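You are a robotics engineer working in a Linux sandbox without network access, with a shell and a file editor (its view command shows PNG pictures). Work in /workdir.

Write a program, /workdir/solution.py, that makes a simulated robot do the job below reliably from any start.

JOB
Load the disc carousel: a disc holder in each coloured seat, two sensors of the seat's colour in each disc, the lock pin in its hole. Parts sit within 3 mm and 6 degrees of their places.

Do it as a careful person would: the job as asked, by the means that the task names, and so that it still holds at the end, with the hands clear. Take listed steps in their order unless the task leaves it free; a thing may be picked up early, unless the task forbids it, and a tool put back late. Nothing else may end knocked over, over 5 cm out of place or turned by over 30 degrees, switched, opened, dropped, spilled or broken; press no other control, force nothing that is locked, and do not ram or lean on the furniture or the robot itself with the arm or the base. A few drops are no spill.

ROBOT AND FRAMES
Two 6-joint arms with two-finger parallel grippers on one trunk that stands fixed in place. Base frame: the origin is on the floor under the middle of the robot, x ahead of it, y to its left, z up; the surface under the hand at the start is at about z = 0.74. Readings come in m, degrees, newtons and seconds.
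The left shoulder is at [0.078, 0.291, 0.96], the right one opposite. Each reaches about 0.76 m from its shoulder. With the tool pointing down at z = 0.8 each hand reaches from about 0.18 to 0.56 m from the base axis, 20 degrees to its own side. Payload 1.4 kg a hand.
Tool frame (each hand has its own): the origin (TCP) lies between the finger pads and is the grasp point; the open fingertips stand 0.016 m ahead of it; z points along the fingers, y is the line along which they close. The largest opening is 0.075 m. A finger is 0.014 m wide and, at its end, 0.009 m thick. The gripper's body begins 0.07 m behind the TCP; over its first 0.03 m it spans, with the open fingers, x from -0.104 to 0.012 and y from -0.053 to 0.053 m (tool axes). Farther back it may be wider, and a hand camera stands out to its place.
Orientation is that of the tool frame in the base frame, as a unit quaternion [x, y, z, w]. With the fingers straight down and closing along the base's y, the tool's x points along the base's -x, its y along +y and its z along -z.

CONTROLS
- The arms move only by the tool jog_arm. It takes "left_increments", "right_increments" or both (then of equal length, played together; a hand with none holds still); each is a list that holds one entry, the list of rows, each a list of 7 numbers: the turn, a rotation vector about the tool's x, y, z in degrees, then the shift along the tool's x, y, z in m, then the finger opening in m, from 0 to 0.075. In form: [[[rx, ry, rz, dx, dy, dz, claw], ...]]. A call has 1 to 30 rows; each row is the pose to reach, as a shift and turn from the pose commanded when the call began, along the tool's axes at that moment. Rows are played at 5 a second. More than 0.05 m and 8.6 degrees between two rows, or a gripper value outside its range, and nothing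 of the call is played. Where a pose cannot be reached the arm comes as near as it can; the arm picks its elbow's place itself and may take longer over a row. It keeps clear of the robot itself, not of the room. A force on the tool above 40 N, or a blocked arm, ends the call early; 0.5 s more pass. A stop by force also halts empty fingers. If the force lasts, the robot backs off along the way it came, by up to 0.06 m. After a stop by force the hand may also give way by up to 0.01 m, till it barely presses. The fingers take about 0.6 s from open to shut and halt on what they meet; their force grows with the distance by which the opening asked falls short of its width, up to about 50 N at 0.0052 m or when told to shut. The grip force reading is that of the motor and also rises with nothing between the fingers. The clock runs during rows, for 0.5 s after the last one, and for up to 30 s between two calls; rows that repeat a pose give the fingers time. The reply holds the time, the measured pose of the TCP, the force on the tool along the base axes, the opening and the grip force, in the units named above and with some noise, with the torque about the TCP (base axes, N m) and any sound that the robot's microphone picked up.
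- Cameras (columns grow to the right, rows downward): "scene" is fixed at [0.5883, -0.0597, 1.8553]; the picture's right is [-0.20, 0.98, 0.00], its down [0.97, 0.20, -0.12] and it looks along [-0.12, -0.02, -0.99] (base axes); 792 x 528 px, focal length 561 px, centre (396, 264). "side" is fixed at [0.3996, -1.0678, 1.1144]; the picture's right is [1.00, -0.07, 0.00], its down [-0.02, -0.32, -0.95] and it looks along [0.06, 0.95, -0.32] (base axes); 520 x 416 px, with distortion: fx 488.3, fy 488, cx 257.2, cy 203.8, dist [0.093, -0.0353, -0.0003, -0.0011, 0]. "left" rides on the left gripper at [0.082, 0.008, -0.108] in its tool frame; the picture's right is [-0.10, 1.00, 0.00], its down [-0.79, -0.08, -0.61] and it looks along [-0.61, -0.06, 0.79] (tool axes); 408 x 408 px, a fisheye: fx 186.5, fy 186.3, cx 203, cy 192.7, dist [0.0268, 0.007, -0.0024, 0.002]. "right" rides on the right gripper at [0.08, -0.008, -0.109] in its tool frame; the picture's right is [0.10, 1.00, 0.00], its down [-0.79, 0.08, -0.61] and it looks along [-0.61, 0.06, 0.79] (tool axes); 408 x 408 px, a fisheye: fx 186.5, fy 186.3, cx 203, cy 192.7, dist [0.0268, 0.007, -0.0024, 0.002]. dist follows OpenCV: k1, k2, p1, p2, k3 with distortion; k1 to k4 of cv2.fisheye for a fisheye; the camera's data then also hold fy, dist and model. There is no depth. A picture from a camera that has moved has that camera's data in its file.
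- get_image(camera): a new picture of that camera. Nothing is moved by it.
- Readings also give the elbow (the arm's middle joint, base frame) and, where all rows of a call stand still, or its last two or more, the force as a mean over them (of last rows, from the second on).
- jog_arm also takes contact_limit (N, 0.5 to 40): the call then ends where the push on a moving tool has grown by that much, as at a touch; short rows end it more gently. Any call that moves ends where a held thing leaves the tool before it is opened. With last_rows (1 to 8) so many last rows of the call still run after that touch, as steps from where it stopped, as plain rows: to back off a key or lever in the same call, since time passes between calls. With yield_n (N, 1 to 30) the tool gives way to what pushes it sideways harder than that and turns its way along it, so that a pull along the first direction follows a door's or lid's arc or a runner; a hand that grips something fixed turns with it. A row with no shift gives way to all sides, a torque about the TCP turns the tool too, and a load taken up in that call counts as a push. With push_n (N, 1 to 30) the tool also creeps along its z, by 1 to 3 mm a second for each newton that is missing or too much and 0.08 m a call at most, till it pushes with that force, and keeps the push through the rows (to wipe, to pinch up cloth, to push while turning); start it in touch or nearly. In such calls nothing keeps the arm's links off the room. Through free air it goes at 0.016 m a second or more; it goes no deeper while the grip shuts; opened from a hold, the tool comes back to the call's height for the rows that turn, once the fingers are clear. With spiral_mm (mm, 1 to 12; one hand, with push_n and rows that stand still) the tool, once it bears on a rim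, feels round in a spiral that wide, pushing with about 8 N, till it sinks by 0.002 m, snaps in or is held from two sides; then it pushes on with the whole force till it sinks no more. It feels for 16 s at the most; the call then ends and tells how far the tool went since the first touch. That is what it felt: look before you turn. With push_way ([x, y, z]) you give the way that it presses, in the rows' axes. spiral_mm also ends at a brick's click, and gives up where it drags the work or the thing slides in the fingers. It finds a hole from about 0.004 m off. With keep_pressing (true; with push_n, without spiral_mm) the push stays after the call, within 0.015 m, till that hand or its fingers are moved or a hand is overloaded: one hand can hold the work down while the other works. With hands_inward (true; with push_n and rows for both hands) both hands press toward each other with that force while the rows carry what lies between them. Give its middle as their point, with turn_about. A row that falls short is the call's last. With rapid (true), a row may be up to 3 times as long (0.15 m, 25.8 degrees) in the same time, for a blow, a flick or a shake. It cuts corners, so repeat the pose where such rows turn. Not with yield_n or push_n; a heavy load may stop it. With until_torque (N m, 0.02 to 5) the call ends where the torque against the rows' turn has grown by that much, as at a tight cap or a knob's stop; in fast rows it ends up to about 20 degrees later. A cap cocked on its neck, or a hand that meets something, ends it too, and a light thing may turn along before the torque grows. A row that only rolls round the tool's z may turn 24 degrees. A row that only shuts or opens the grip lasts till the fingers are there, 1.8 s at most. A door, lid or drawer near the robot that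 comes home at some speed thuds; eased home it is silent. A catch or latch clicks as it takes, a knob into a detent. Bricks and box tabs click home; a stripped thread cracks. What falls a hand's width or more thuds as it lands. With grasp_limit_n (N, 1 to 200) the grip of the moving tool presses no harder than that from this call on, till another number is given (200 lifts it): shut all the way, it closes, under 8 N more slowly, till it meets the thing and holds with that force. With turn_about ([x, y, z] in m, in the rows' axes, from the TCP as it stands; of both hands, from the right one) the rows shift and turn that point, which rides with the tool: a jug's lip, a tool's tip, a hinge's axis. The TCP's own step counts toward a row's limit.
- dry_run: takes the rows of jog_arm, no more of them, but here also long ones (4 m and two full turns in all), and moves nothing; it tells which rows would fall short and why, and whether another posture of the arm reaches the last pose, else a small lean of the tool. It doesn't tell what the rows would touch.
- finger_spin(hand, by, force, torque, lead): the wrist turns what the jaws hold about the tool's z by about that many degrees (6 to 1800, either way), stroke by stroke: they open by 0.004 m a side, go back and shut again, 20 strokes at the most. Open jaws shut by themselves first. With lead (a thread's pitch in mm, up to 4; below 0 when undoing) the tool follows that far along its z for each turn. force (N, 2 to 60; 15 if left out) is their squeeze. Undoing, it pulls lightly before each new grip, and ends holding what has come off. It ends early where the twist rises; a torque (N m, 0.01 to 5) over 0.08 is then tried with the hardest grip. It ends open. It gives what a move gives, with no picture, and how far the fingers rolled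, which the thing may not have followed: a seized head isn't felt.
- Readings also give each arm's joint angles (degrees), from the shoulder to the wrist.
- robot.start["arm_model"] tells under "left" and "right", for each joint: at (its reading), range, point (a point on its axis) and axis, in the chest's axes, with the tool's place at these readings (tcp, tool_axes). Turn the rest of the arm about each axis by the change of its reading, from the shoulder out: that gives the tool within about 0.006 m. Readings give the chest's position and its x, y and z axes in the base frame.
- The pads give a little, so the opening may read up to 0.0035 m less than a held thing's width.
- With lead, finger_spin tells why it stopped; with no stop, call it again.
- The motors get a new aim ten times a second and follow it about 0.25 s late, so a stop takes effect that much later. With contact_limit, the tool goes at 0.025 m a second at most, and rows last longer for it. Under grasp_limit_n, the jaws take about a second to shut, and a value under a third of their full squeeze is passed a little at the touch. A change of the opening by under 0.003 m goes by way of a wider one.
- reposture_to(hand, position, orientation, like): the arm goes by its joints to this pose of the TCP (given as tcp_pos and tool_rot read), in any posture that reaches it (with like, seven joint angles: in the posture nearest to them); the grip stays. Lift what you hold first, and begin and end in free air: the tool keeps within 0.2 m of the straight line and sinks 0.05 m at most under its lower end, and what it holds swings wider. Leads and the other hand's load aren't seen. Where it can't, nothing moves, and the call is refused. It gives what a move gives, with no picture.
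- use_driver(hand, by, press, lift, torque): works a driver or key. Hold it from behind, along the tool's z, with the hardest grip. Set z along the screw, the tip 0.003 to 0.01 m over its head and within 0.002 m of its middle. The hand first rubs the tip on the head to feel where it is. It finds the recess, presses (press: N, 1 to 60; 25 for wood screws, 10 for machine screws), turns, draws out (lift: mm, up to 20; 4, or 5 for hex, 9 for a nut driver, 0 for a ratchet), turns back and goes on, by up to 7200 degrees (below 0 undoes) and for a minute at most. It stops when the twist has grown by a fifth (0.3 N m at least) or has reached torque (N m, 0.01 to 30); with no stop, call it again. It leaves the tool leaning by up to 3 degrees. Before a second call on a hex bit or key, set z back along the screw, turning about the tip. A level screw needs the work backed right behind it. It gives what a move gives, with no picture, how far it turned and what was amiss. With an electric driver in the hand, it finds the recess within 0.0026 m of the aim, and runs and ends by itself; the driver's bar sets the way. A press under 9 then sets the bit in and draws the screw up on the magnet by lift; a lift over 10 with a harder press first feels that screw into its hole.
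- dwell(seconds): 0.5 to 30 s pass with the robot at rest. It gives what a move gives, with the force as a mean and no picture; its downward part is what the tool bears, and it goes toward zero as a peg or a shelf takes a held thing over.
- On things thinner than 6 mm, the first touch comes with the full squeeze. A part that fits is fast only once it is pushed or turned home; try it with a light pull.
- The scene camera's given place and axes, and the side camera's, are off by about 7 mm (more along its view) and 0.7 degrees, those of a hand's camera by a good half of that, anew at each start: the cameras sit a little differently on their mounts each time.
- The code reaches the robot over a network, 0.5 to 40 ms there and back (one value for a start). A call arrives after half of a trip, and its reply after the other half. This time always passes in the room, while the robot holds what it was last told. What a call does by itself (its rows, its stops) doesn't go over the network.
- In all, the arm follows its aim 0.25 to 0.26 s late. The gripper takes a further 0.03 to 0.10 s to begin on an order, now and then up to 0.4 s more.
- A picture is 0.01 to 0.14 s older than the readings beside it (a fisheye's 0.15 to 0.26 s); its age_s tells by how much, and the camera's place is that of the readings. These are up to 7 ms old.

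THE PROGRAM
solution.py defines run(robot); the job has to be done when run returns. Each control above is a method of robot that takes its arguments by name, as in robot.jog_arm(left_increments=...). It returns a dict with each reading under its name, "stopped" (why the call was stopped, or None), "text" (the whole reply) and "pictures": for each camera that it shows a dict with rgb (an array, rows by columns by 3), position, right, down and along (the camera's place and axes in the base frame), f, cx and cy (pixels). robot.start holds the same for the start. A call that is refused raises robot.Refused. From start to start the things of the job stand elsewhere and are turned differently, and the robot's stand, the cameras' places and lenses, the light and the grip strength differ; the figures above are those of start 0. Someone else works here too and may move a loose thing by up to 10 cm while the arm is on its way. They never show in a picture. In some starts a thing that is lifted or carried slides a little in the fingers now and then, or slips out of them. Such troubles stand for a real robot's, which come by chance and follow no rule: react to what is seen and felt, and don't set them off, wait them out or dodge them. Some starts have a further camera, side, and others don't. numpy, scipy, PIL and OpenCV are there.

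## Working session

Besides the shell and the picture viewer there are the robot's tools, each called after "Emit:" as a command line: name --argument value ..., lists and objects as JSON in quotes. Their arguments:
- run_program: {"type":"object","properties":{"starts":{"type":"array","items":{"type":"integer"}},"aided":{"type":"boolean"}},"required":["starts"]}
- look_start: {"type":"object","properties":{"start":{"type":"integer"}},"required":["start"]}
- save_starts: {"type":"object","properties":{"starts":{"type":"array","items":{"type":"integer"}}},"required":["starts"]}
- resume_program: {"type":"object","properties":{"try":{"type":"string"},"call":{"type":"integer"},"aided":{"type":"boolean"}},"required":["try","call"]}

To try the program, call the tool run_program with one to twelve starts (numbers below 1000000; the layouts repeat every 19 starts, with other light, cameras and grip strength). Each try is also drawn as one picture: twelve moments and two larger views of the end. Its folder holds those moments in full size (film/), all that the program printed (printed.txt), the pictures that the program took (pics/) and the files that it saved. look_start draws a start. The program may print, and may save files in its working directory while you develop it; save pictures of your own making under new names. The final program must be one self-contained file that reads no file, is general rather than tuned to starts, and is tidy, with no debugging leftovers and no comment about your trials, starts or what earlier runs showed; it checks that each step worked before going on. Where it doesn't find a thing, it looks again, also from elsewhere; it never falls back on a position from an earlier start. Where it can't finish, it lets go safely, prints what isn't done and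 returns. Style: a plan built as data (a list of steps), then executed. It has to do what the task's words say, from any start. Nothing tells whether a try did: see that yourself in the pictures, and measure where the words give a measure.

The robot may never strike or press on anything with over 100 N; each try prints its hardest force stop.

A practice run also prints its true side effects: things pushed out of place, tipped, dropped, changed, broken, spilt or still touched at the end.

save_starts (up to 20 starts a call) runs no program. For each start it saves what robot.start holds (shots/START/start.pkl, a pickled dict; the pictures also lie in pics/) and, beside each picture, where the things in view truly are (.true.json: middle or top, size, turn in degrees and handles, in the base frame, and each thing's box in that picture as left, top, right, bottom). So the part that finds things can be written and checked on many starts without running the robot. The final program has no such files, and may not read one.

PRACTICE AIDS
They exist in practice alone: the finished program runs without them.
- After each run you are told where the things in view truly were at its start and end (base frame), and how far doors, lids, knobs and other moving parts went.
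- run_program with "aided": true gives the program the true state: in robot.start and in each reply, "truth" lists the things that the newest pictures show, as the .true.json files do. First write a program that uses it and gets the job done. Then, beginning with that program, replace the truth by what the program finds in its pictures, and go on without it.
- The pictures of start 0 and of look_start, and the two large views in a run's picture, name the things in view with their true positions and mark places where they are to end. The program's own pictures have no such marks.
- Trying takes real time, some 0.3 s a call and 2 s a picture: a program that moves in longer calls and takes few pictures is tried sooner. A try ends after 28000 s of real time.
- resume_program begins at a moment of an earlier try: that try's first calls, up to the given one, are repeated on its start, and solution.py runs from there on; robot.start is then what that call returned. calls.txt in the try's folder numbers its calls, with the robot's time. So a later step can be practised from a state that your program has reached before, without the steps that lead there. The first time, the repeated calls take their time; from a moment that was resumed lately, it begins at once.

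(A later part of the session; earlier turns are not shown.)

Emit:
run_program --starts '[111,130,103,82,85,87,88,89,93,94,95,96]'

```text
start 111: the program ran to its end; ended at 1088 s after 750 calls; force stops 0; side effects: none; picture: runs/041_start111/film.png
truly, at the start (base frame, m): disc holder middle [0.277, 0.177, 0.75], turned -124.0 degrees; green-top sensor middle [0.198, -0.27, 0.758], turned -135.0 degrees; green-top sensor middle [0.395, -0.432, 0.758], turned -178.0 degrees; disc holder middle [0.392, 0.162, 0.75], turned 51.0 degrees; blue-top sensor middle [0.588, -0.354, 0.758], turned -150.0 degrees; blue-top sensor middle [0.372, -0.269, 0.758], turned 150.0 degrees; disc holder middle [0.208, 0.011, 0.75], turned 42.0 degrees; purple-top sensor middle [0.441, -0.5, 0.758], turned -145.0 degrees; purple-top sensor middle [0.508, -0.555, 0.758], turned -104.0 degrees; disc holder middle [0.44, 0.056, 0.75], turned 1.0 degrees; red-top sensor middle [0.188, -0.511, 0.758], turned 97.0 degrees; red-top sensor middle [0.284, -0.341, 0.758], turned 37.0 degrees; disc holder middle [0.288, 0.312, 0.75], turned -3.0 degrees; yellow-top sensor middle [0.171, -0.384, 0.758], turned 64.0 degrees; yellow-top sensor middle [0.434, -0.292, 0.758], turned 13.0 degrees; lock pin middle [0.276, -0.604, 0.763], turned 55.0 degrees
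truly, at the end (base frame, m): disc holder middle [0.256, -0.067, 0.796], turned -126.0 degrees; green-top sensor middle [0.245, -0.181, 0.815], turned -54.0 degrees; green-top sensor middle [0.265, -0.165, 0.815], turned 126.0 degrees; disc holder middle [0.257, -0.172, 0.796], turned -53.0 degrees; blue-top sensor middle [0.362, -0.22, 0.815], turned -162.0 degrees; blue-top sensor middle [0.354, -0.195, 0.815], turned -163.0 degrees; disc holder middle [0.357, -0.206, 0.796], turned 18.0 degrees; purple-top sensor middle [0.409, -0.12, 0.815], turned -92.0 degrees; purple-top sensor middle [0.434, -0.121, 0.815], turned -91.0 degrees; disc holder middle [0.42, -0.12, 0.796], turned 89.0 degrees; red-top sensor middle [0.353, -0.045, 0.815], turned 163.0 degrees; red-top sensor middle [0.362, -0.02, 0.815], turned 162.0 degrees; disc holder middle [0.357, -0.034, 0.796], turned 161.0 degrees; yellow-top sensor middle [0.245, -0.059, 0.815], turned 53.0 degrees; yellow-top sensor middle [0.265, -0.073, 0.815], turned 54.0 degrees; lock pin middle [0.214, -0.12, 0.785], turned 39.0 degrees
the right arm was stopped: out of reach
The carousel is loaded and locked.
real 1293 in calls 1185 calls 751

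start 130: the program ran to its end; ended at 1183 s after 827 calls; force stops 0; side effects: none; picture: runs/041_start130/film.png
truly, at the start (base frame, m): disc holder middle [0.277, 0.177, 0.75], turned -124.0 degrees; green-top sensor middle [0.198, -0.27, 0.758], turned -135.0 degrees; green-top sensor middle [0.395, -0.432, 0.758], turned -178.0 degrees; disc holder middle [0.392, 0.162, 0.75], turned 51.0 degrees; blue-top sensor middle [0.588, -0.354, 0.758], turned -150.0 degrees; blue-top sensor middle [0.372, -0.269, 0.758], turned 150.0 degrees; disc holder middle [0.208, 0.011, 0.75], turned 42.0 degrees; purple-top sensor middle [0.441, -0.5, 0.758], turned -145.0 degrees; purple-top sensor middle [0.508, -0.555, 0.758], turned -104.0 degrees; disc holder middle [0.44, 0.056, 0.75], turned 1.0 degrees; red-top sensor middle [0.188, -0.511, 0.758], turned 97.0 degrees; red-top sensor middle [0.284, -0.341, 0.758], turned 37.0 degrees; disc holder middle [0.288, 0.312, 0.75], turned -3.0 degrees; yellow-top sensor middle [0.171, -0.384, 0.758], turned 64.0 degrees; yellow-top sensor middle [0.434, -0.292, 0.758], turned 13.0 degrees; lock pin middle [0.276, -0.604, 0.763], turned 55.0 degrees
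truly, at the end (base frame, m): disc holder middle [0.357, -0.034, 0.796], turned 160.0 degrees; green-top sensor middle [0.244, -0.182, 0.815], turned -55.0 degrees; green-top sensor middle [0.265, -0.166, 0.815], turned 126.0 degrees; disc holder middle [0.256, -0.173, 0.796], turned -54.0 degrees; blue-top sensor middle [0.362, -0.22, 0.815], turned 17.0 degrees; blue-top sensor middle [0.356, -0.195, 0.815], turned -165.0 degrees; disc holder middle [0.358, -0.206, 0.796], turned 15.0 degrees; purple-top sensor middle [0.409, -0.119, 0.815], turned -90.0 degrees; purple-top sensor middle [0.435, -0.119, 0.815], turned -90.0 degrees; disc holder middle [0.42, -0.12, 0.796], turned 90.0 degrees; red-top sensor middle [0.353, -0.045, 0.815], turned 162.0 degrees; red-top sensor middle [0.361, -0.021, 0.815], turned 162.0 degrees; disc holder middle [0.256, -0.067, 0.796], turned -126.0 degrees; yellow-top sensor middle [0.244, -0.058, 0.815], turned -125.0 degrees; yellow-top sensor middle [0.265, -0.073, 0.815], turned 55.0 degrees; lock pin middle [0.214, -0.12, 0.785], turned -6.0 degrees
the part doesn't sit in its place
the right arm was stopped: out of reach
the right arm was stopped: out of reach
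The carousel is loaded and locked.
real 1438 in calls 1335 calls 828

start 103: the program ran to its end; ended at 1009 s after 725 calls; force stops 0; side effects: none; picture: runs/041_start103/film.png
truly, at the start (base frame, m): disc holder middle [0.247, 0.044, 0.75], turned 167.0 degrees; green-top sensor middle [0.223, -0.305, 0.758], turned 80.0 degrees; green-top sensor middle [0.266, -0.222, 0.758], turned -15.0 degrees; disc holder middle [0.239, 0.202, 0.75], turned -82.0 degrees; blue-top sensor middle [0.525, -0.287, 0.758], turned -88.0 degrees; blue-top sensor middle [0.539, -0.399, 0.758], turned 160.0 degrees; disc holder middle [0.349, 0.119, 0.75], turned -58.0 degrees; purple-top sensor middle [0.428, -0.223, 0.758], turned -11.0 degrees; purple-top sensor middle [0.49, -0.198, 0.758], turned -16.0 degrees; disc holder middle [0.502, 0.2, 0.75], turned -119.0 degrees; red-top sensor middle [0.199, -0.108, 0.758], turned -59.0 degrees; red-top sensor middle [0.427, -0.584, 0.758], turned 114.0 degrees; disc holder middle [0.438, 0.352, 0.75], turned 129.0 degrees; yellow-top sensor middle [0.519, -0.005, 0.758], turned 54.0 degrees; yellow-top sensor middle [0.244, -0.414, 0.758], turned 115.0 degrees; lock pin middle [0.221, -0.243, 0.763], turned -179.0 degrees
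truly, at the end (base frame, m): disc holder middle [0.407, -0.156, 0.796], turned 18.0 degrees; green-top sensor middle [0.294, -0.132, 0.815], turned 126.0 degrees; green-top sensor middle [0.316, -0.116, 0.815], turned 126.0 degrees; disc holder middle [0.306, -0.123, 0.796], turned -54.0 degrees; blue-top sensor middle [0.404, -0.145, 0.815], turned -161.0 degrees; blue-top sensor middle [0.412, -0.169, 0.815], turned -161.0 degrees; disc holder middle [0.47, -0.07, 0.796], turned 89.0 degrees; purple-top sensor middle [0.485, -0.07, 0.815], turned -91.0 degrees; purple-top sensor middle [0.459, -0.069, 0.815], turned 90.0 degrees; disc holder middle [0.306, -0.016, 0.796], turned -125.0 degrees; red-top sensor middle [0.404, 0.005, 0.815], turned -17.0 degrees; red-top sensor middle [0.412, 0.03, 0.815], turned 163.0 degrees; disc holder middle [0.407, 0.016, 0.796], turned 162.0 degrees; yellow-top sensor middle [0.295, -0.007, 0.815], turned -125.0 degrees; yellow-top sensor middle [0.316, -0.022, 0.815], turned 54.0 degrees; lock pin middle [0.264, -0.069, 0.785], turned -31.0 degrees
The carousel is loaded and locked.
real 1192 in calls 1127 calls 726

start 82: the program ran to its end; ended at 1127 s after 819 calls; force stops 0; side effects: none; picture: runs/041_start82/film.png
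truly, at the start (base frame, m): disc holder middle [0.276, 0.209, 0.75], turned -144.0 degrees; green-top sensor middle [0.542, -0.364, 0.758], turned -123.0 degrees; green-top sensor middle [0.288, -0.533, 0.758], turned -33.0 degrees; disc holder middle [0.408, 0.16, 0.75], turned -14.0 degrees; blue-top sensor middle [0.551, -0.31, 0.758], turned -84.0 degrees; blue-top sensor middle [0.289, -0.189, 0.758], turned 93.0 degrees; disc holder middle [0.358, 0.388, 0.75], turned -72.0 degrees; purple-top sensor middle [0.233, -0.46, 0.758], turned -144.0 degrees; purple-top sensor middle [0.499, -0.434, 0.758], turned 172.0 degrees; disc holder middle [0.5, 0.238, 0.75], turned -51.0 degrees; red-top sensor middle [0.22, -0.376, 0.758], turned 105.0 degrees; red-top sensor middle [0.227, -0.249, 0.758], turned 104.0 degrees; disc holder middle [0.511, 0.065, 0.75], turned 109.0 degrees; yellow-top sensor middle [0.225, -0.319, 0.758], turned -145.0 degrees; yellow-top sensor middle [0.485, -0.242, 0.758], turned 167.0 degrees; lock pin middle [0.537, -0.2, 0.763], turned 107.0 degrees
truly, at the end (base frame, m): disc holder middle [0.471, -0.07, 0.796], turned 92.0 degrees; green-top sensor middle [0.293, -0.131, 0.815], turned -54.0 degrees; green-top sensor middle [0.315, -0.117, 0.815], turned 126.0 degrees; disc holder middle [0.306, -0.017, 0.796], turned -126.0 degrees; blue-top sensor middle [0.405, -0.144, 0.815], turned -162.0 degrees; blue-top sensor middle [0.412, -0.169, 0.815], turned 18.0 degrees; disc holder middle [0.306, -0.123, 0.796], turned -54.0 degrees; purple-top sensor middle [0.486, -0.069, 0.815], turned -88.0 degrees; purple-top sensor middle [0.459, -0.071, 0.815], turned -88.0 degrees; disc holder middle [0.407, 0.016, 0.796], turned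 163.0 degrees; red-top sensor middle [0.412, 0.03, 0.815], turned 163.0 degrees; red-top sensor middle [0.404, 0.005, 0.815], turned -17.0 degrees; disc holder middle [0.408, -0.155, 0.796], turned 17.0 degrees; yellow-top sensor middle [0.315, -0.023, 0.815], turned -126.0 degrees; yellow-top sensor middle [0.295, -0.008, 0.815], turned 54.0 degrees; lock pin middle [0.264, -0.07, 0.785], turned -30.0 degrees
the left arm was stopped: stopped in row 6 (left hand): the held thing left the tool; the commanded pose is now the measured one
The carousel is loaded and locked.
real 1352 in calls 1289 calls 820

start 85: the program ran to its end; ended at 1617 s after 1019 calls; force stops 0; side effects: none; picture: runs/041_start85/film.png
truly, at the start (base frame, m): disc holder middle [0.339, 0.335, 0.75], turned 68.0 degrees; green-top sensor middle [0.391, -0.141, 0.758], turned -159.0 degrees; green-top sensor middle [0.594, -0.467, 0.758], turned 99.0 degrees; disc holder middle [0.49, 0.147, 0.75], turned -38.0 degrees; blue-top sensor middle [0.452, -0.522, 0.758], turned -179.0 degrees; blue-top sensor middle [0.648, -0.415, 0.758], turned -110.0 degrees; disc holder middle [0.584, 0.227, 0.75], turned 75.0 degrees; purple-top sensor middle [0.636, -0.28, 0.758], turned -145.0 degrees; purple-top sensor middle [0.323, -0.19, 0.758], turned 170.0 degrees; disc holder middle [0.476, 0.324, 0.75], turned -126.0 degrees; red-top sensor middle [0.695, -0.262, 0.758], turned 72.0 degrees; red-top sensor middle [0.331, -0.077, 0.758], turned -31.0 degrees; disc holder middle [0.609, 0.134, 0.75], turned 178.0 degrees; yellow-top sensor middle [0.59, -0.14, 0.758], turned -91.0 degrees; yellow-top sensor middle [0.32, -0.337, 0.758], turned 39.0 degrees; lock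 pin middle [0.328, -0.452, 0.763], turned -70.0 degrees
truly, at the end (base frame, m): disc holder middle [0.571, -0.019, 0.796], turned 89.0 degrees; green-top sensor middle [0.395, -0.081, 0.815], turned -54.0 degrees; green-top sensor middle [0.416, -0.066, 0.815], turned 126.0 degrees; disc holder middle [0.407, 0.034, 0.796], turned -127.0 degrees; blue-top sensor middle [0.504, -0.096, 0.815], turned -161.0 degrees; blue-top sensor middle [0.514, -0.119, 0.815], turned 19.0 degrees; disc holder middle [0.407, -0.073, 0.796], turned -54.0 degrees; purple-top sensor middle [0.586, -0.02, 0.815], turned 90.0 degrees; purple-top sensor middle [0.56, -0.019, 0.815], turned 89.0 degrees; disc holder middle [0.508, 0.067, 0.796], turned 163.0 degrees; red-top sensor middle [0.512, 0.082, 0.815], turned 163.0 degrees; red-top sensor middle [0.504, 0.056, 0.815], turned -18.0 degrees; disc holder middle [0.509, -0.105, 0.796], turned 20.0 degrees; yellow-top sensor middle [0.395, 0.043, 0.815], turned -127.0 degrees; yellow-top sensor middle [0.416, 0.027, 0.815], turned 53.0 degrees; lock pin middle [0.364, -0.02, 0.785], turned -10.0 degrees
the part doesn't sit in its place
the part stands otherwise than planned
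the part stands otherwise than planned
The carousel is loaded and locked.
real 1937 in calls 1804 calls 1020

start 87: the program ran to its end; ended at 1143 s after 791 calls; force stops 0; side effects: none; picture: runs/041_start87/film.png
truly, at the start (base frame, m): disc holder middle [0.372, 0.187, 0.75], turned 11.0 degrees; green-top sensor middle [0.595, -0.021, 0.758], turned 53.0 degrees; green-top sensor middle [0.585, -0.339, 0.758], turned 119.0 degrees; disc holder middle [0.308, 0.35, 0.75], turned 2.0 degrees; blue-top sensor middle [0.276, 0.014, 0.758], turned -27.0 degrees; blue-top sensor middle [0.294, -0.088, 0.758], turned 144.0 degrees; disc holder middle [0.528, 0.384, 0.75], turned 111.0 degrees; purple-top sensor middle [0.522, -0.094, 0.758], turned 175.0 degrees; purple-top sensor middle [0.582, -0.165, 0.758], turned 169.0 degrees; disc holder middle [0.54, 0.179, 0.75], turned 81.0 degrees; red-top sensor middle [0.282, -0.21, 0.758], turned 89.0 degrees; red-top sensor middle [0.482, -0.15, 0.758], turned 6.0 degrees; disc holder middle [0.414, 0.301, 0.75], turned -108.0 degrees; yellow-top sensor middle [0.527, -0.143, 0.758], turned 1.0 degrees; yellow-top sensor middle [0.377, -0.44, 0.758], turned -60.0 degrees; lock pin middle [0.513, -0.261, 0.763], turned -113.0 degrees
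truly, at the end (base frame, m): disc holder middle [0.457, -0.056, 0.796], turned 18.0 degrees; green-top sensor middle [0.345, -0.033, 0.815], turned -54.0 degrees; green-top sensor middle [0.366, -0.016, 0.815], turned -53.0 degrees; disc holder middle [0.52, 0.029, 0.796], turned 90.0 degrees; blue-top sensor middle [0.462, -0.07, 0.815], turned -163.0 degrees; blue-top sensor middle [0.453, -0.046, 0.815], turned 17.0 degrees; disc holder middle [0.458, 0.117, 0.796], turned 163.0 degrees; purple-top sensor middle [0.535, 0.03, 0.815], turned 91.0 degrees; purple-top sensor middle [0.508, 0.029, 0.815], turned 90.0 degrees; disc holder middle [0.356, 0.084, 0.796], turned -125.0 degrees; red-top sensor middle [0.454, 0.106, 0.815], turned 163.0 degrees; red-top sensor middle [0.463, 0.131, 0.815], turned -18.0 degrees; disc holder middle [0.356, -0.023, 0.796], turned -53.0 degrees; yellow-top sensor middle [0.344, 0.093, 0.815], turned -125.0 degrees; yellow-top sensor middle [0.366, 0.078, 0.815], turned 55.0 degrees; lock pin middle [0.314, 0.03, 0.785], turned 95.0 degrees
The carousel is loaded and locked.
real 1311 in calls 1241 calls 792

start 88: the program ran to its end; ended at 1209 s after 820 calls; force stops 0; side effects: none; picture: runs/041_start88/film.png
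truly, at the start (base frame, m): disc holder middle [0.37, 0.165, 0.75], turned 27.0 degrees; green-top sensor middle [0.566, -0.393, 0.758], turned -25.0 degrees; green-top sensor middle [0.342, -0.348, 0.758], turned -90.0 degrees; disc holder middle [0.432, 0.288, 0.75], turned -117.0 degrees; blue-top sensor middle [0.604, -0.341, 0.758], turned -171.0 degrees; blue-top sensor middle [0.363, -0.464, 0.758], turned -138.0 degrees; disc holder middle [0.516, 0.185, 0.75], turned 74.0 degrees; purple-top sensor middle [0.633, -0.064, 0.758], turned -130.0 degrees; purple-top sensor middle [0.322, -0.275, 0.758], turned 25.0 degrees; disc holder middle [0.621, 0.323, 0.75], turned 159.0 degrees; red-top sensor middle [0.313, 0.02, 0.758], turned 171.0 degrees; red-top sensor middle [0.501, -0.186, 0.758], turned 47.0 degrees; disc holder middle [0.61, 0.111, 0.75], turned -88.0 degrees; yellow-top sensor middle [0.653, -0.251, 0.758], turned -122.0 degrees; yellow-top sensor middle [0.339, -0.156, 0.758], turned 61.0 degrees; lock pin middle [0.488, -0.474, 0.763], turned 96.0 degrees
truly, at the end (base frame, m): disc holder middle [0.406, -0.073, 0.796], turned -55.0 degrees; green-top sensor middle [0.394, -0.082, 0.815], turned -55.0 degrees; green-top sensor middle [0.415, -0.067, 0.815], turned -55.0 degrees; disc holder middle [0.507, 0.066, 0.796], turned 162.0 degrees; blue-top sensor middle [0.513, -0.12, 0.815], turned -163.0 degrees; blue-top sensor middle [0.504, -0.096, 0.815], turned -162.0 degrees; disc holder middle [0.406, 0.033, 0.796], turned -127.0 degrees; purple-top sensor middle [0.558, -0.02, 0.815], turned 90.0 degrees; purple-top sensor middle [0.584, -0.02, 0.815], turned 92.0 degrees; disc holder middle [0.569, -0.02, 0.796], turned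 91.0 degrees; red-top sensor middle [0.504, 0.055, 0.815], turned 162.0 degrees; red-top sensor middle [0.511, 0.079, 0.815], turned -18.0 degrees; disc holder middle [0.507, -0.106, 0.796], turned 18.0 degrees; yellow-top sensor middle [0.394, 0.042, 0.815], turned -127.0 degrees; yellow-top sensor middle [0.415, 0.026, 0.815], turned -125.0 degrees; lock pin middle [0.364, -0.02, 0.785], turned 142.0 degrees
the part isn't where it was
The carousel is loaded and locked.
real 1462 in calls 1394 calls 821

start 89: the program ran to its end; ended at 949 s after 677 calls; force stops 0; side effects: none; picture: runs/041_start89/film.png
truly, at the start (base frame, m): disc holder middle [0.299, 0.044, 0.75], turned -119.0 degrees; green-top sensor middle [0.537, -0.246, 0.758], turned 109.0 degrees; green-top sensor middle [0.495, -0.489, 0.758], turned 93.0 degrees; disc holder middle [0.315, 0.291, 0.75], turned -87.0 degrees; blue-top sensor middle [0.4, -0.497, 0.758], turned 147.0 degrees; blue-top sensor middle [0.278, -0.271, 0.758], turned 163.0 degrees; disc holder middle [0.631, 0.036, 0.75], turned -116.0 degrees; purple-top sensor middle [0.505, -0.418, 0.758], turned 84.0 degrees; purple-top sensor middle [0.374, -0.212, 0.758], turned -136.0 degrees; disc holder middle [0.401, 0.188, 0.75], turned 168.0 degrees; red-top sensor middle [0.276, -0.351, 0.758], turned -78.0 degrees; red-top sensor middle [0.293, -0.215, 0.758], turned 100.0 degrees; disc holder middle [0.566, 0.251, 0.75], turned -80.0 degrees; yellow-top sensor middle [0.658, -0.31, 0.758], turned 43.0 degrees; yellow-top sensor middle [0.28, -0.469, 0.758], turned -169.0 degrees; lock pin middle [0.62, -0.255, 0.763], turned -32.0 degrees
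truly, at the end (base frame, m): disc holder middle [0.357, -0.123, 0.796], turned -53.0 degrees; green-top sensor middle [0.345, -0.131, 0.815], turned 127.0 degrees; green-top sensor middle [0.366, -0.116, 0.815], turned -53.0 degrees; disc holder middle [0.457, 0.016, 0.796], turned 161.0 degrees; blue-top sensor middle [0.462, -0.168, 0.815], turned 18.0 degrees; blue-top sensor middle [0.455, -0.144, 0.815], turned -161.0 degrees; disc holder middle [0.458, -0.155, 0.796], turned 18.0 degrees; purple-top sensor middle [0.51, -0.07, 0.815], turned 91.0 degrees; purple-top sensor middle [0.536, -0.07, 0.815], turned -89.0 degrees; disc holder middle [0.521, -0.07, 0.796], turned 91.0 degrees; red-top sensor middle [0.454, 0.006, 0.815], turned -19.0 degrees; red-top sensor middle [0.462, 0.03, 0.815], turned 161.0 degrees; disc holder middle [0.356, -0.017, 0.796], turned -126.0 degrees; yellow-top sensor middle [0.345, -0.008, 0.815], turned -126.0 degrees; yellow-top sensor middle [0.366, -0.023, 0.815], turned -126.0 degrees; lock pin middle [0.314, -0.07, 0.785], turned 103.0 degrees
the part stands otherwise than planned
The carousel is loaded and locked.
real 1166 in calls 1108 calls 678

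start 93: the program ran to its end; ended at 954 s after 690 calls; force stops 0; side effects: none; picture: runs/041_start93/film.png
truly, at the start (base frame, m): disc holder middle [0.48, 0.286, 0.75], turned -26.0 degrees; green-top sensor middle [0.497, -0.217, 0.758], turned 159.0 degrees; green-top sensor middle [0.418, -0.64, 0.758], turned 163.0 degrees; disc holder middle [0.293, 0.066, 0.75], turned -69.0 degrees; blue-top sensor middle [0.478, -0.459, 0.758], turned -100.0 degrees; blue-top sensor middle [0.28, -0.238, 0.758], turned -119.0 degrees; disc holder middle [0.372, 0.344, 0.75], turned -129.0 degrees; purple-top sensor middle [0.371, -0.59, 0.758], turned 49.0 degrees; purple-top sensor middle [0.45, -0.514, 0.758], turned -152.0 degrees; disc holder middle [0.348, 0.162, 0.75], turned -29.0 degrees; red-top sensor middle [0.224, 0.052, 0.758], turned -114.0 degrees; red-top sensor middle [0.237, -0.272, 0.758], turned 163.0 degrees; disc holder middle [0.462, 0.154, 0.75], turned 170.0 degrees; yellow-top sensor middle [0.235, -0.443, 0.758], turned -62.0 degrees; yellow-top sensor middle [0.427, -0.26, 0.758], turned 156.0 degrees; lock pin middle [0.562, -0.266, 0.763], turned -27.0 degrees
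truly, at the end (base frame, m): disc holder middle [0.306, -0.067, 0.796], turned -126.0 degrees; green-top sensor middle [0.295, -0.182, 0.815], turned -53.0 degrees; green-top sensor middle [0.315, -0.166, 0.815], turned -54.0 degrees; disc holder middle [0.47, -0.121, 0.796], turned 90.0 degrees; blue-top sensor middle [0.404, -0.195, 0.815], turned -163.0 degrees; blue-top sensor middle [0.412, -0.219, 0.815], turned 17.0 degrees; disc holder middle [0.407, -0.033, 0.796], turned 163.0 degrees; purple-top sensor middle [0.459, -0.121, 0.815], turned -90.0 degrees; purple-top sensor middle [0.485, -0.12, 0.815], turned -88.0 degrees; disc holder middle [0.306, -0.173, 0.796], turned -54.0 degrees; red-top sensor middle [0.412, -0.019, 0.815], turned -17.0 degrees; red-top sensor middle [0.403, -0.044, 0.815], turned 163.0 degrees; disc holder middle [0.407, -0.206, 0.796], turned 17.0 degrees; yellow-top sensor middle [0.315, -0.073, 0.815], turned 54.0 degrees; yellow-top sensor middle [0.294, -0.058, 0.815], turned 54.0 degrees; lock pin middle [0.264, -0.12, 0.785], turned 63.0 degrees
The carousel is loaded and locked.
real 1181 in calls 1117 calls 691

start 94: the program ran to its end; ended at 1084 s after 787 calls; force stops 0; side effects: none; picture: runs/041_start94/film.png
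truly, at the start (base frame, m): disc holder middle [0.308, 0.08, 0.75], turned -113.0 degrees; green-top sensor middle [0.217, -0.375, 0.758], turned 10.0 degrees; green-top sensor middle [0.468, -0.481, 0.758], turned -57.0 degrees; disc holder middle [0.428, 0.069, 0.75], turned -135.0 degrees; blue-top sensor middle [0.522, -0.475, 0.758], turned 51.0 degrees; blue-top sensor middle [0.443, -0.27, 0.758], turned -22.0 degrees; disc holder middle [0.216, 0.03, 0.75], turned 177.0 degrees; purple-top sensor middle [0.328, -0.271, 0.758], turned -131.0 degrees; purple-top sensor middle [0.516, -0.404, 0.758], turned -164.0 degrees; disc holder middle [0.348, 0.255, 0.75], turned 77.0 degrees; red-top sensor middle [0.282, -0.263, 0.758], turned -116.0 degrees; red-top sensor middle [0.223, -0.495, 0.758], turned 8.0 degrees; disc holder middle [0.238, 0.19, 0.75], turned 17.0 degrees; yellow-top sensor middle [0.388, -0.649, 0.758], turned -43.0 degrees; yellow-top sensor middle [0.206, -0.235, 0.758], turned -151.0 degrees; lock pin middle [0.528, -0.238, 0.763], turned -117.0 degrees
truly, at the end (base frame, m): disc holder middle [0.407, -0.034, 0.796], turned 163.0 degrees; green-top sensor middle [0.295, -0.184, 0.815], turned 126.0 degrees; green-top sensor middle [0.316, -0.167, 0.815], turned -53.0 degrees; disc holder middle [0.307, -0.174, 0.796], turned -53.0 degrees; blue-top sensor middle [0.404, -0.195, 0.815], turned -162.0 degrees; blue-top sensor middle [0.412, -0.219, 0.815], turned -162.0 degrees; disc holder middle [0.407, -0.205, 0.796], turned 17.0 degrees; purple-top sensor middle [0.486, -0.119, 0.815], turned -90.0 degrees; purple-top sensor middle [0.46, -0.119, 0.815], turned -89.0 degrees; disc holder middle [0.307, -0.068, 0.796],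 turned -125.0 degrees; red-top sensor middle [0.411, -0.019, 0.815], turned -17.0 degrees; red-top sensor middle [0.404, -0.044, 0.815], turned -17.0 degrees; disc holder middle [0.47, -0.12, 0.796], turned 90.0 degrees; yellow-top sensor middle [0.316, -0.074, 0.815], turned 55.0 degrees; yellow-top sensor middle [0.295, -0.058, 0.815], turned 53.0 degrees; lock pin middle [0.264, -0.12, 0.785], turned -57.0 degrees
the part isn't where it was
the part stands otherwise than planned
The carousel is loaded and locked.
real 1277 in calls 1210 calls 788

start 95: the program ran to its end; ended at 1010 s after 738 calls; force stops 0; side effects: none; picture: runs/041_start95/film.png
truly, at the start (base frame, m): disc holder middle [0.4, 0.181, 0.75], turned 104.0 degrees; green-top sensor middle [0.673, -0.194, 0.758], turned -121.0 degrees; green-top sensor middle [0.59, -0.457, 0.758], turned 131.0 degrees; disc holder middle [0.365, 0.068, 0.75], turned -58.0 degrees; blue-top sensor middle [0.652, -0.051, 0.758], turned 102.0 degrees; blue-top sensor middle [0.325, -0.481, 0.758], turned 67.0 degrees; disc holder middle [0.447, 0.285, 0.75], turned -76.0 degrees; purple-top sensor middle [0.431, -0.261, 0.758], turned -131.0 degrees; purple-top sensor middle [0.437, -0.589, 0.758], turned -29.0 degrees; disc holder middle [0.635, 0.057, 0.75], turned 93.0 degrees; red-top sensor middle [0.354, -0.259, 0.758], turned -22.0 degrees; red-top sensor middle [0.335, -0.546, 0.758], turned 58.0 degrees; disc holder middle [0.482, 0.073, 0.75], turned 17.0 degrees; yellow-top sensor middle [0.486, -0.598, 0.758], turned -72.0 degrees; yellow-top sensor middle [0.324, -0.363, 0.758], turned 8.0 degrees; lock pin middle [0.672, -0.33, 0.763], turned -100.0 degrees
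truly, at the end (base frame, m): disc holder middle [0.57, -0.12, 0.796], turned 89.0 degrees; green-top sensor middle [0.395, -0.181, 0.815], turned 126.0 degrees; green-top sensor middle [0.415, -0.166, 0.815], turned 126.0 degrees; disc holder middle [0.507, -0.034, 0.796], turned 163.0 degrees; blue-top sensor middle [0.513, -0.22, 0.815], turned 19.0 degrees; blue-top sensor middle [0.504, -0.196, 0.815], turned 17.0 degrees; disc holder middle [0.406, -0.067, 0.796], turned -126.0 degrees; purple-top sensor middle [0.584, -0.12, 0.815], turned 89.0 degrees; purple-top sensor middle [0.558, -0.12, 0.815], turned -91.0 degrees; disc holder middle [0.507, -0.206, 0.796], turned 18.0 degrees; red-top sensor middle [0.512, -0.019, 0.815], turned -17.0 degrees; red-top sensor middle [0.505, -0.044, 0.815], turned -17.0 degrees; disc holder middle [0.406, -0.173, 0.796], turned -54.0 degrees; yellow-top sensor middle [0.395, -0.058, 0.815], turned 53.0 degrees; yellow-top sensor middle [0.416, -0.073, 0.815], turned 55.0 degrees; lock pin middle [0.364, -0.12, 0.785], turned -101.0 degrees
The carousel is loaded and locked.
real 1236 in calls 1176 calls 739

start 96: the program ran to its end; ended at 1120 s after 768 calls; force stops 0; side effects: none; picture: runs/041_start96/film.png
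truly, at the start (base frame, m): disc holder middle [0.222, 0.139, 0.75], turned -22.0 degrees; green-top sensor middle [0.215, 0.043, 0.758], turned 64.0 degrees; green-top sensor middle [0.533, -0.242, 0.758], turned 37.0 degrees; disc holder middle [0.284, 0.264, 0.75], turned 155.0 degrees; blue-top sensor middle [0.404, 0.133, 0.758], turned -76.0 degrees; blue-top sensor middle [0.237, -0.422, 0.758], turned 51.0 degrees; disc holder middle [0.34, 0.151, 0.75], turned 19.0 degrees; purple-top sensor middle [0.237, -0.225, 0.758], turned -161.0 degrees; purple-top sensor middle [0.343, -0.486, 0.758], turned -40.0 degrees; disc holder middle [0.418, 0.393, 0.75], turned 80.0 degrees; red-top sensor middle [0.225, -0.132, 0.758], turned 42.0 degrees; red-top sensor middle [0.484, -0.175, 0.758], turned -108.0 degrees; disc holder middle [0.546, 0.121, 0.75], turned 114.0 degrees; yellow-top sensor middle [0.322, -0.159, 0.758], turned -88.0 degrees; yellow-top sensor middle [0.29, -0.152, 0.758], turned 108.0 degrees; lock pin middle [0.525, -0.14, 0.763], turned -158.0 degrees
truly, at the end (base frame, m): disc holder middle [0.306, 0.033, 0.796], turned -126.0 degrees; green-top sensor middle [0.296, -0.081, 0.815], turned -55.0 degrees; green-top sensor middle [0.316, -0.066, 0.815], turned 126.0 degrees; disc holder middle [0.47, -0.019, 0.796], turned 90.0 degrees; blue-top sensor middle [0.413, -0.12, 0.815], turned 19.0 degrees; blue-top sensor middle [0.404, -0.094, 0.815], turned 17.0 degrees; disc holder middle [0.408, -0.105, 0.796], turned 17.0 degrees; purple-top sensor middle [0.484, -0.019, 0.815], turned -90.0 degrees; purple-top sensor middle [0.459, -0.019, 0.815], turned 90.0 degrees; disc holder middle [0.407, 0.067, 0.796], turned 162.0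 degrees; red-top sensor middle [0.412, 0.081, 0.815], turned 162.0 degrees; red-top sensor middle [0.403, 0.055, 0.815], turned 162.0 degrees; disc holder middle [0.307, -0.072, 0.796], turned -54.0 degrees; yellow-top sensor middle [0.315, 0.027, 0.815], turned 55.0 degrees; yellow-top sensor middle [0.295, 0.042, 0.815], turned -125.0 degrees; lock pin middle [0.264, -0.02, 0.785], turned -97.0 degrees
the left arm was stopped: stopped in row 1 (left hand): the held thing left the tool; the commanded pose is now the measured one
The carousel is loaded and locked.
real 1323 in calls 1248 calls 769
```

```bash
cd /workdir; for s in 111 130 85 82 96; do echo == $s; grep -E "TAKE|DRAG|DOWN|HUNT|TROUBLE|GAVE|TEXT|RECOG|NOT SITS" runs/041_start$s/log.txt | grep -B1 -A3 -E "TROUBLE|HUNT" | cut -c1-230; done
```

```text
== 111
 180  DRAG left bla[-120.4 129.2 10.8]-48/0.82 by [60.1 60.1 0.0] tilt -16 cost 12.4
 203  HUNT [-60.3 183.9 70.9] ['black'] found ['bla[-80.4 181.8 10.8]-45/0.89']
 205  TAKE right bla[-80.4 181.8 10.8]-45/0.89  tilt 0 w [54.3] pad [-1.9 0.0 21.0] skew [0. 0.] cost 3.9 last True
 238  TAKE right gre[64.5 -311.2 29.0]94/0.77  tilt 0 w [10.6] pad [0.0 0.0 26.0] skew [0. 0.] cost 0.4 last True
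 268  TAKE right gre[-132.9 -150.4 29.0]136/0.90 ROUGH tilt -16 w [25.0] pad [-4.6 -1.9 34.6] skew [0. 0.] cost 13.3 last False
--
 599 TEXT {'right hand out of reach, approached as far as the arm can': "row 1 (row 1: the arm would meet the robot's body; short by 0.004 m and 0.0 degrees)"}
 600 TROUBLE the right arm was stopped: out of reach
 600  TAKE right yel[-158.6 -264.1 29.0]152/0.76 ROUGH tilt -32 w [24.0] pad [-4.3 -2.5 35.3] skew [0. 0.] cost 22.5 last False
 613  DOWN yel[165.0 -300.0 29.0]15/0.00 tilt -32
 629  TAKE right yel[165.7 -299.5 29.0]16/0.00  tilt 16 w [25.1] pad [0.0 0.0 33.6] skew [0. 0.] cost 1.3 last True
== 130
 192  DRAG right bla[-120.3 129.2 10.8]-47/0.81 by [60.1 60.1 0.0] tilt -16 cost 12.3
 219  HUNT [-55.0 178.3 69.2] ['black'] found ['bla[-75.3 179.8 10.8]-37/0.90']
 221  TAKE right bla[-75.3 179.8 10.8]-37/0.90  tilt 0 w [54.3] pad [-1.9 0.0 21.0] skew [0. 0.] cost 3.9 last True
 255  TAKE right gre[64.4 -311.0 29.0]94/0.69  tilt 0 w [10.6] pad [0.0 0.0 26.0] skew [0. 0.] cost 0.4 last True
 286  TAKE right gre[-132.3 -150.2 29.0]135/0.92 ROUGH tilt -16 w [25.0] pad [-0.0 0.0 34.6] skew [0. 0.] cost 12.3 last False
--
 389   NOT SITS blue off [0.1 3.3 0.0][0.0 0.0 -1.6]
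 389 TROUBLE the part doesn't sit in its place
 401  RECOGNISE blue sensor in the inner slot True [0.1 0.9 0.5][0.4 0.4 -0.3] 170 174
 401  HUNT [33.1 -73.7 135.2] ['blue'] found []
 401  TAKE right blu[259.3 -233.1 29.0]122/0.94 ROUGH tilt -8 w [22.0] pad [0.0 0.0 33.9] skew [0. 0.] cost 5.7 last False
 417  DOWN blu[-90.0 195.0 29.0]-135/0.00 tilt -8
 433  TAKE right blu[-88.7 195.9 29.0]-91/0.00  tilt -8 w [10.6] pad [0.0 0.0 26.9] skew [0. 0.] cost 5.2 last False
--
 669 TEXT {'right hand out of reach, approached as far as the arm can': "row 26 (row 26: the arm would meet the robot's body; short by 0.011 m and 0.0 degrees)"}
 670 TROUBLE the right arm was stopped: out of reach
 670  TAKE right yel[-158.6 -264.2 29.0]154/0.89 ROUGH tilt -32 w [25.0] pad [-4.6 -1.9 35.3] skew [0. 0.] cost 22.5 last False
 675 TEXT {'right hand out of reach, approached as far as the arm can': "row 1 (row 1: the arm would meet the robot's body; short by 0.004 m and 0.0 degrees)"}
 676 TROUBLE the right arm was stopped: out of reach
 676  TAKE right yel[-158.5 -264.0 29.0]153/0.85 ROUGH tilt -8 w [28.0] pad [-4.6 -1.9 22.9] skew [0. 0.] cost 27.4 last False
 688  DOWN yel[-45.0 195.0 29.0]165/0.00 tilt -8
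 703  TAKE right yel[-44.4 196.4 29.0]169/0.00  tilt 8 w [25.1] pad [0.0 0.0 32.9] skew [0. 0.] cost 1.3 last True
== 85
  87   NOT SITS black off [-0.4 0.5 -0.0][0.0 0.0 5.4]
  87 TROUBLE the part doesn't sit in its place
 100  RECOGNISE disc holder in the purple seat False [-0.2 0.2 0.0][-0.1 0.1 4.9] 232 246
 113  HUNT [91.4 2.0 117.8] ['black'] found []
 142  HUNT [-120.0 0.0 0.0] ['black'] found []
 172  HUNT [140.0 0.0 0.0] ['black'] found []
 199  HUNT [-120.0 -240.0 0.0] ['black'] found []
 213  HUNT [-120.0 240.0 0.0] ['black'] found []
 241  HUNT [140.0 -240.0 0.0] ['black'] found []
 269  HUNT [140.0 240.0 0.0] ['black'] found ['bla[91.8 0.3 56.8]5/0.98']
 272  TAKE right bla[91.8 0.3 56.8]5/0.98  tilt 33 w [58.0] pad [0.0 0.0 23.3] skew [0. 0.] cost 7.5 last True
 314  TAKE left bla[-5.2 345.7 10.8]144/0.89  tilt 0 w [58.0] pad [0.0 0.0 18.0] skew [0. 0.] cost 3.8 last True
 343  TAKE left bla[9.3 166.4 10.8]-128/0.92  tilt 0 w [58.0] pad [0.0 0.0 18.0] skew [0. 0.] cost 3.8 last True
--
 482  TAKE right gre[114.8 -451.5 29.0]11/0.76  tilt -24 w [10.6] pad [0.0 0.0 28.0] skew [0. 0.] cost 1.9 last True
 486 TROUBLE the part stands otherwise than planned
 486  TAKE right gre[115.8 -448.2 29.0]7/0.65  tilt 28 w [25.1] pad [0.0 0.0 34.2] skew [0. 0.] cost 2.3 last True
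 517  TAKE right gre[-88.1 -121.9 29.0]111/0.86 ROUGH tilt 33 w [19.0] pad [-2.5 4.3 35.3] skew [0. 0.] cost 11.5 last False
 531  DOWN gre[-120.0 150.0 29.0]60/0.00 tilt 33
--
 720  TAKE right pur[156.0 -260.8 29.0]125/0.93  tilt 41 w [25.1] pad [0.0 0.0 34.3] skew [0. 0.] cost 7.8 last True
 725 TROUBLE the part stands otherwise than planned
 725  TAKE right pur[160.9 -259.7 30.2]125/0.93  tilt 33 w [10.6] pad [0.0 0.0 28.3] skew [0. 0.] cost 10.1 last False
 740  DOWN pur[-120.0 -135.0 29.0]60/0.00 tilt 33
 755  TAKE right pur[-119.6 -135.4 28.9]61/0.00  tilt 41 w [25.1] pad [0.0 0.0 34.3] skew [0. 0.] cost 5.0 last True
== 82
 142 TEXT {'stopped': 'stopped in row 6 (left hand): the held thing left the tool; the commanded pose is now the measured one', 'stopped in row 6 (left hand)': 'the held thing left the tool; the commanded pose is now the measured 
 143 TROUBLE the left arm was stopped: stopped in row 6 (left hand): the held thing left the tool; the commanded pose is now the measured one
 155  RECOGNISE disc holder in the yellow seat False [0.1 -0.1 -0.0][0.0 0.0 0.3] 107 127
 155  HUNT [-22.7 458.9 66.4] ['black'] found ['bla[-27.5 459.7 10.8]-163/0.87']
 155  TAKE left bla[28.1 228.5 10.8]-104/0.80  tilt 0 w [54.3] pad [-1.9 0.0 18.0] skew [0. 0.] cost 3.8 last True
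 186  TAKE left bla[-27.5 459.7 10.8]-163/0.87  tilt 0 w [58.0] pad [0.0 0.0 18.0] skew [0. 0.] cost 3.8 last True
 222  TAKE left bla[133.5 135.1 10.8]19/0.84  tilt 8 w [58.0] pad [0.0 0.0 18.9] skew [0. 0.] cost 5.9 last False
== 96
 167 TEXT {'stopped': 'stopped in row 1 (left hand): the held thing left the tool; the commanded pose is now the measured one', 'stopped in row 1 (left hand)': 'the held thing left the tool; the commanded pose is now the measured 
 168 TROUBLE the left arm was stopped: stopped in row 1 (left hand): the held thing left the tool; the commanded pose is now the measured one
 180  RECOGNISE disc holder in the green seat False [0.4 0.7 0.0][0.0 0.0 -0.6] 108 117
 180  HUNT [162.5 142.4 65.6] ['black'] found ['bla[164.2 143.7 10.8]22/1.04']
 180  TAKE left bla[164.2 143.7 10.8]22/1.04  tilt 0 w [58.0] pad [0.0 0.0 18.0] skew [0. 0.] cost 4.2 last True
 211  TAKE left bla[-39.0 169.4 10.8]-71/0.75  tilt 22 w [58.0] pad [0.0 0.0 22.9] skew [0. 0.] cost 5.3 last True
 251   NOT SITS black off [-0.4 -0.6 -0.0][0.0 0.0 -0.2]
```

```bash
cd /workdir; awk '$1>=57 && $1<=142' runs/041_start85/log.txt | cut -c1-200; awk '$1>=243 && $1<=315' runs/041_start85/log.txt | cut -c1-200
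```

```text
  58 STEP disc holder in the purple seat loose [('ora', 0.97), ('red', 0.95), ('blu', 0.84), ('yel', 0.91), ('yel', 0.89), ('pur', 0.96), ('red', 0.91), ('pur', 0.88), ('gre', 0.74), ('blu', 0.85), ('
  58  TAKE left bla[-140.0 355.2 10.8]-22/0.67  tilt 33 w [58.0] pad [0.0 0.0 23.3] skew [0. 0.] cost 6.1 last True
  62   look l False 140 0.46 tip moved [-0.1 0.2 -0.3] q [-19, 7, 138, 22, 58, -70]
  62     refit black 115/117 [0.1 -0.1 0.1][0.0 0.0 0.3] at [-138.8 354.7 0.1] -22.6
  63   line z [44.7] miss [0.2 -1.2 -0.2] F [-0.8, 1.7, 2.1]
  65   look l False 87 0.31 tip moved [-0.0 -0.0 -0.0] q [-18, 15, 141, 11, 58, -68]
  65     refit black 82/100 [0.2 -1.1 0.4][0.0 0.0 -0.9] at [-139.1 353.6 0.5] -23.6
  65   settle True 0 [0.4 -0.1 -0.7] -> [0.4 -0.1 -0.7][-0.2 0.0 1.1]
  66   line z [32.2] miss [0.5 0.7 -1.3] F [-0.4, -0.2, 1.6]
  66   settle True 0 [0.5 0.7 -1.3] -> [0.5 0.7 -1.3][0.1 0.0 0.0]
  68   look l False 88 0.33 tip moved [-0.1 -0.0 -0.0] q [-18, 18, 142, 8, 58, -70]
  68     refit black 65/93 [0.1 0.0 0.1][0.0 0.0 -0.2] at [-138.9 353.6 0.6] -23.7
  69   grip [0.0 56.6] 54.3
  69   held off [0.4 -0.2 1.4][0.1 -0.1 -0.2]
  70   line z [65.8] miss [-1.3 0.0 -1.1] F [1.0, 0.5, -3.5]
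  70  PUT [92.0 0.0 46.0]
  75   look l True 198 0.87 tip moved [-0.2 -0.7 -0.5] q [33, 61, 47, 38, 91, 1]
  75     refit black 59/84 [-0.8 0.3 1.0][1.2 -2.6 -3.6] at [89.7 0.7 72.8] -3.3
  76   line z [87.3] miss [-2.6 2.8 -4.4] F [-3.0, 1.4, -0.6]
  78   look l True 166 0.83 tip moved [-0.2 -0.2 -0.1] q [32, 65, 43, 40, 90, 5]
  78     refit black 52/83 [0.6 -0.5 -0.3][0.3 -0.7 -0.9] at [89.5 2.3 53.2] -1.0
  78     refit black 55/85 [1.4 -0.9 -0.8][0.1 -1.2 -1.0] at [90.3 1.9 52.7] -1.1
  79   settle True 1 [-2.8 2.5 1.2] -> [-0.4 0.1 2.2][-0.0 -0.2 -0.3]
  80   dip [5.7] moved [-0.4 0.2 -3.3] F [8.0, -4.3, -1.1]
  81   press [8.9 0.0] moved [1.7 -1.0 -5.0] F [-1.1, 0.4, 3.1]
  83   look l True 161 0.87 tip moved [0.2 -0.4 0.6] q [32, 66, 42, 39, 90, 6]
  83     refit black 55/80 [0.5 -0.0 -0.1][0.7 0.7 -0.6] at [94.0 -1.5 46.4] -0.8
  83     refit black 55/79 [0.4 0.1 -0.0][0.8 0.9 -0.8] at [93.9 -1.4 46.5] -1.1
  84   grip [63.0 62.8] 0.0
  85   line z [111.2] miss [1.6 -0.2 5.1] F [-3.5, 1.9, -1.7]
  87   look l True 188 0.77 tip moved [-0.1 -0.1 1.5] q [32, 66, 34, 47, 90, 6]
  87     refit black 74/84 [-2.5 2.0 -0.0][0.0 0.0 6.2] at [91.6 0.5 46.0] 5.4
  87   NOT SITS black off [-0.4 0.5 -0.0][0.0 0.0 5.4]
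  87 TROUBLE the part doesn't sit in its place
  91   look l True 266 0.84 tip moved [0.2 0.8 -0.8] q [32, 61, 32, 57, 89, -2]
  95   look l True 306 0.87 tip moved [-0.4 0.1 1.2] q [35, 62, 31, 59, 87, 41]
 100   look l True 390 0.9 tip moved [0.2 -0.3 0.4] q [29, 61, 35, 56, 91, -43]
 100  RECOGNISE disc holder in the purple seat False [-0.2 0.2 0.0][-0.1 0.1 4.9] 232 246
 100   stray bla_[90.2 14.1 52.9][0.0, 0.0, -1.0]/0.34
 104   look l True 272 0.85 tip moved [-1.0 1.1 -2.7] q [31, 61, 33, 57, 89, -1]
 108   look l True 296 0.85 tip moved [0.2 -0.4 3.3] q [35, 62, 31, 58, 87, 41]
 113   look l True 395 0.92 tip moved [0.0 0.3 0.2] q [28, 61, 34, 56, 91, -43]
 113   stray bla_[93.3 13.8 53.3][-0.0, 0.0, -1.0]/0.35
 113  HUNT [91.4 2.0 117.8] ['black'] found []
 121   look r True 445 0.94 tip moved [-0.7 -1.2 -0.2] q [43, 56, 39, 83, 92, -1]
 125   look r True 424 0.92 tip moved [0.5 -0.1 0.1] q [38, 54, 41, 83, 93, -42]
 129   look r True 389 1.01 tip moved [0.0 -0.1 -0.0] q [48, 55, 42, 83, 92, 41]
 129   stray bla_[72.3 -12.8 77.1][0.96, 0.28, -0.0]/0.42
 133   look r True 241 0.85 tip moved [0.3 -0.9 -1.0] q [29, 60, 31, 60, 93, 0]
 137   look r True 397 0.9 tip moved [-0.7 1.1 -0.3] q [25, 61, 32, 62, 95, -42]
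 142   look r True 317 0.87 tip moved [0.4 0.1 1.0] q [32, 58, 39, 58, 90, 42]
 142   stray bla_[73.5 -18.6 65.3][-0.0, -0.0, -1.0]/0.18
 142  HUNT [-120.0 0.0 0.0] ['black'] found []
 247   look l True 93 0.73 tip moved [-1.3 -0.1 -3.3] q [8, 61, 34, 56, 89, -2]
 251   look l True 41 0.69 tip moved [0.2 -0.5 0.5] q [11, 61, 32, 58, 87, 41]
 256   look l True 233 0.81 tip moved [-0.6 0.7 -3.9] q [5, 61, 35, 56, 92, -44]
 256   stray bla_[88.7 43.0 73.8][0.93, 0.36, 0.0]/0.23
 260   look l True 245 0.84 tip moved [-0.2 -0.1 0.2] q [29, 61, 31, 57, 89, -1]
 264   look l True 278 0.86 tip moved [0.1 -0.1 0.1] q [32, 60, 35, 56, 87, 41]
 269   look l True 399 0.92 tip moved [-0.6 0.1 1.3] q [25, 63, 28, 61, 91, -44]
 269   stray bla[91.8 0.3 56.8]5/0.98
 269  HUNT [140.0 240.0 0.0] ['black'] found ['bla[91.8 0.3 56.8]5/0.98']
 272  TAKE right bla[91.8 0.3 56.8]5/0.98  tilt 33 w [58.0] pad [0.0 0.0 23.3] skew [0. 0.] cost 7.5 last True
 277   look r True 232 0.82 tip moved [-0.2 -0.7 -0.5] q [28, 60, 41, 49, 88, -7]
 277     refit black 82/86 [-0.1 -0.2 -0.0][-0.0 -0.0 -0.3] at [91.7 0.1 46.0] 5.1
 278   line z [90.7] miss [-0.4 -0.1 1.8] F [4.9, 2.3, 1.8]
 280   look r True 218 0.76 tip moved [-1.6 0.5 -0.8] q [28, 62, 49, 40, 88, -7]
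 280     refit black 48/66 [-0.1 -0.2 -0.0][0.0 0.0 0.3] at [91.6 -0.1 46.0] 5.3
 281   settle True 1 [-1.9 0.6 1.1] -> [0.3 -0.2 1.3][-0.3 -0.5 -0.2]
 282   line z [77.7] miss [0.2 0.2 1.8] F [0.4, 1.6, 1.2]
 283   settle True 1 [0.1 0.1 1.8] -> [-0.6 -0.4 -1.4][-0.1 0.2 0.1]
 285   look r True 201 0.72 tip moved [-0.4 -0.1 -0.1] q [28, 63, 50, 38, 88, -7]
 285     refit black 38/56 [0.3 0.2 0.0][-0.0 -0.0 -0.7] at [91.9 0.1 46.0] 4.6
 286   grip [0.0 56.5] 54.9
 286   held off [1.4 1.0 1.5][0.5 -0.1 -0.6]
 287   line z [111.2] miss [-3.7 -1.8 -10.8] F [0.3, 0.2, -3.4]
 287  PUT [92.0 0.0 46.0]
 292   look r True 237 0.93 tip moved [1.0 -1.3 -0.1] q [29, 61, 47, 44, 92, -2]
 292     refit black 58/77 [0.8 0.2 -0.4][-0.3 -1.3 1.3] at [89.6 -3.3 73.6] 0.9
 293   line z [88.8] miss [-1.6 -0.6 -0.2] F [-3.1, -1.8, 0.5]
 295   look r True 209 0.86 tip moved [0.1 -0.1 0.1] q [29, 63, 46, 43, 91, -1]
 295     refit black 59/80 [0.7 0.2 -0.3][0.1 -0.4 0.1] at [91.1 -0.7 57.6] -0.0
 303   settle False 8 [-2.2 -1.4 5.6] -> [-0.2 -0.3 2.8][-0.1 0.2 -0.2]
 304   dip [6.3] moved [-0.2 -0.2 -5.0] F [9.6, 4.8, 0.4]
 305   press [7.9 0.0] moved [1.3 0.6 -4.4] F [1.0, 1.1, 2.0]
 307   look r True 179 0.84 tip moved [-0.2 0.3 0.2] q [29, 64, 47, 40, 91, -1]
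 307     refit black 50/76 [1.4 0.9 -0.1][-0.7 2.4 -1.0] at [94.7 1.8 45.6] -1.2
 307     refit black 55/75 [0.5 -0.1 0.5][-0.5 3.4 -2.5] at [93.8 0.8 46.2] -2.7
 308   grip [65.0 65.3] 0.0
 309   line z [111.6] miss [-1.7 -1.1 -5.3] F [-1.8, -0.3, -2.0]
 311   look r True 227 0.8 tip moved [-0.0 0.1 0.3] q [29, 63, 42, 47, 91, -1]
 311     refit black 70/80 [-2.5 -1.5 -0.0][0.0 0.0 -0.5] at [92.2 0.3 46.0] -1.7
 311   sits black off [0.2 0.3 -0.0][0.0 0.0 -1.7]
 311   rise [-0.2]
 311 STEP disc holder in the red seat loose 15
 314  TAKE left bla[-5.2 345.7 10.8]144/0.89  tilt 0 w [58.0] pad [0.0 0.0 18.0] skew [0. 0.] cost 3.8 last True
```

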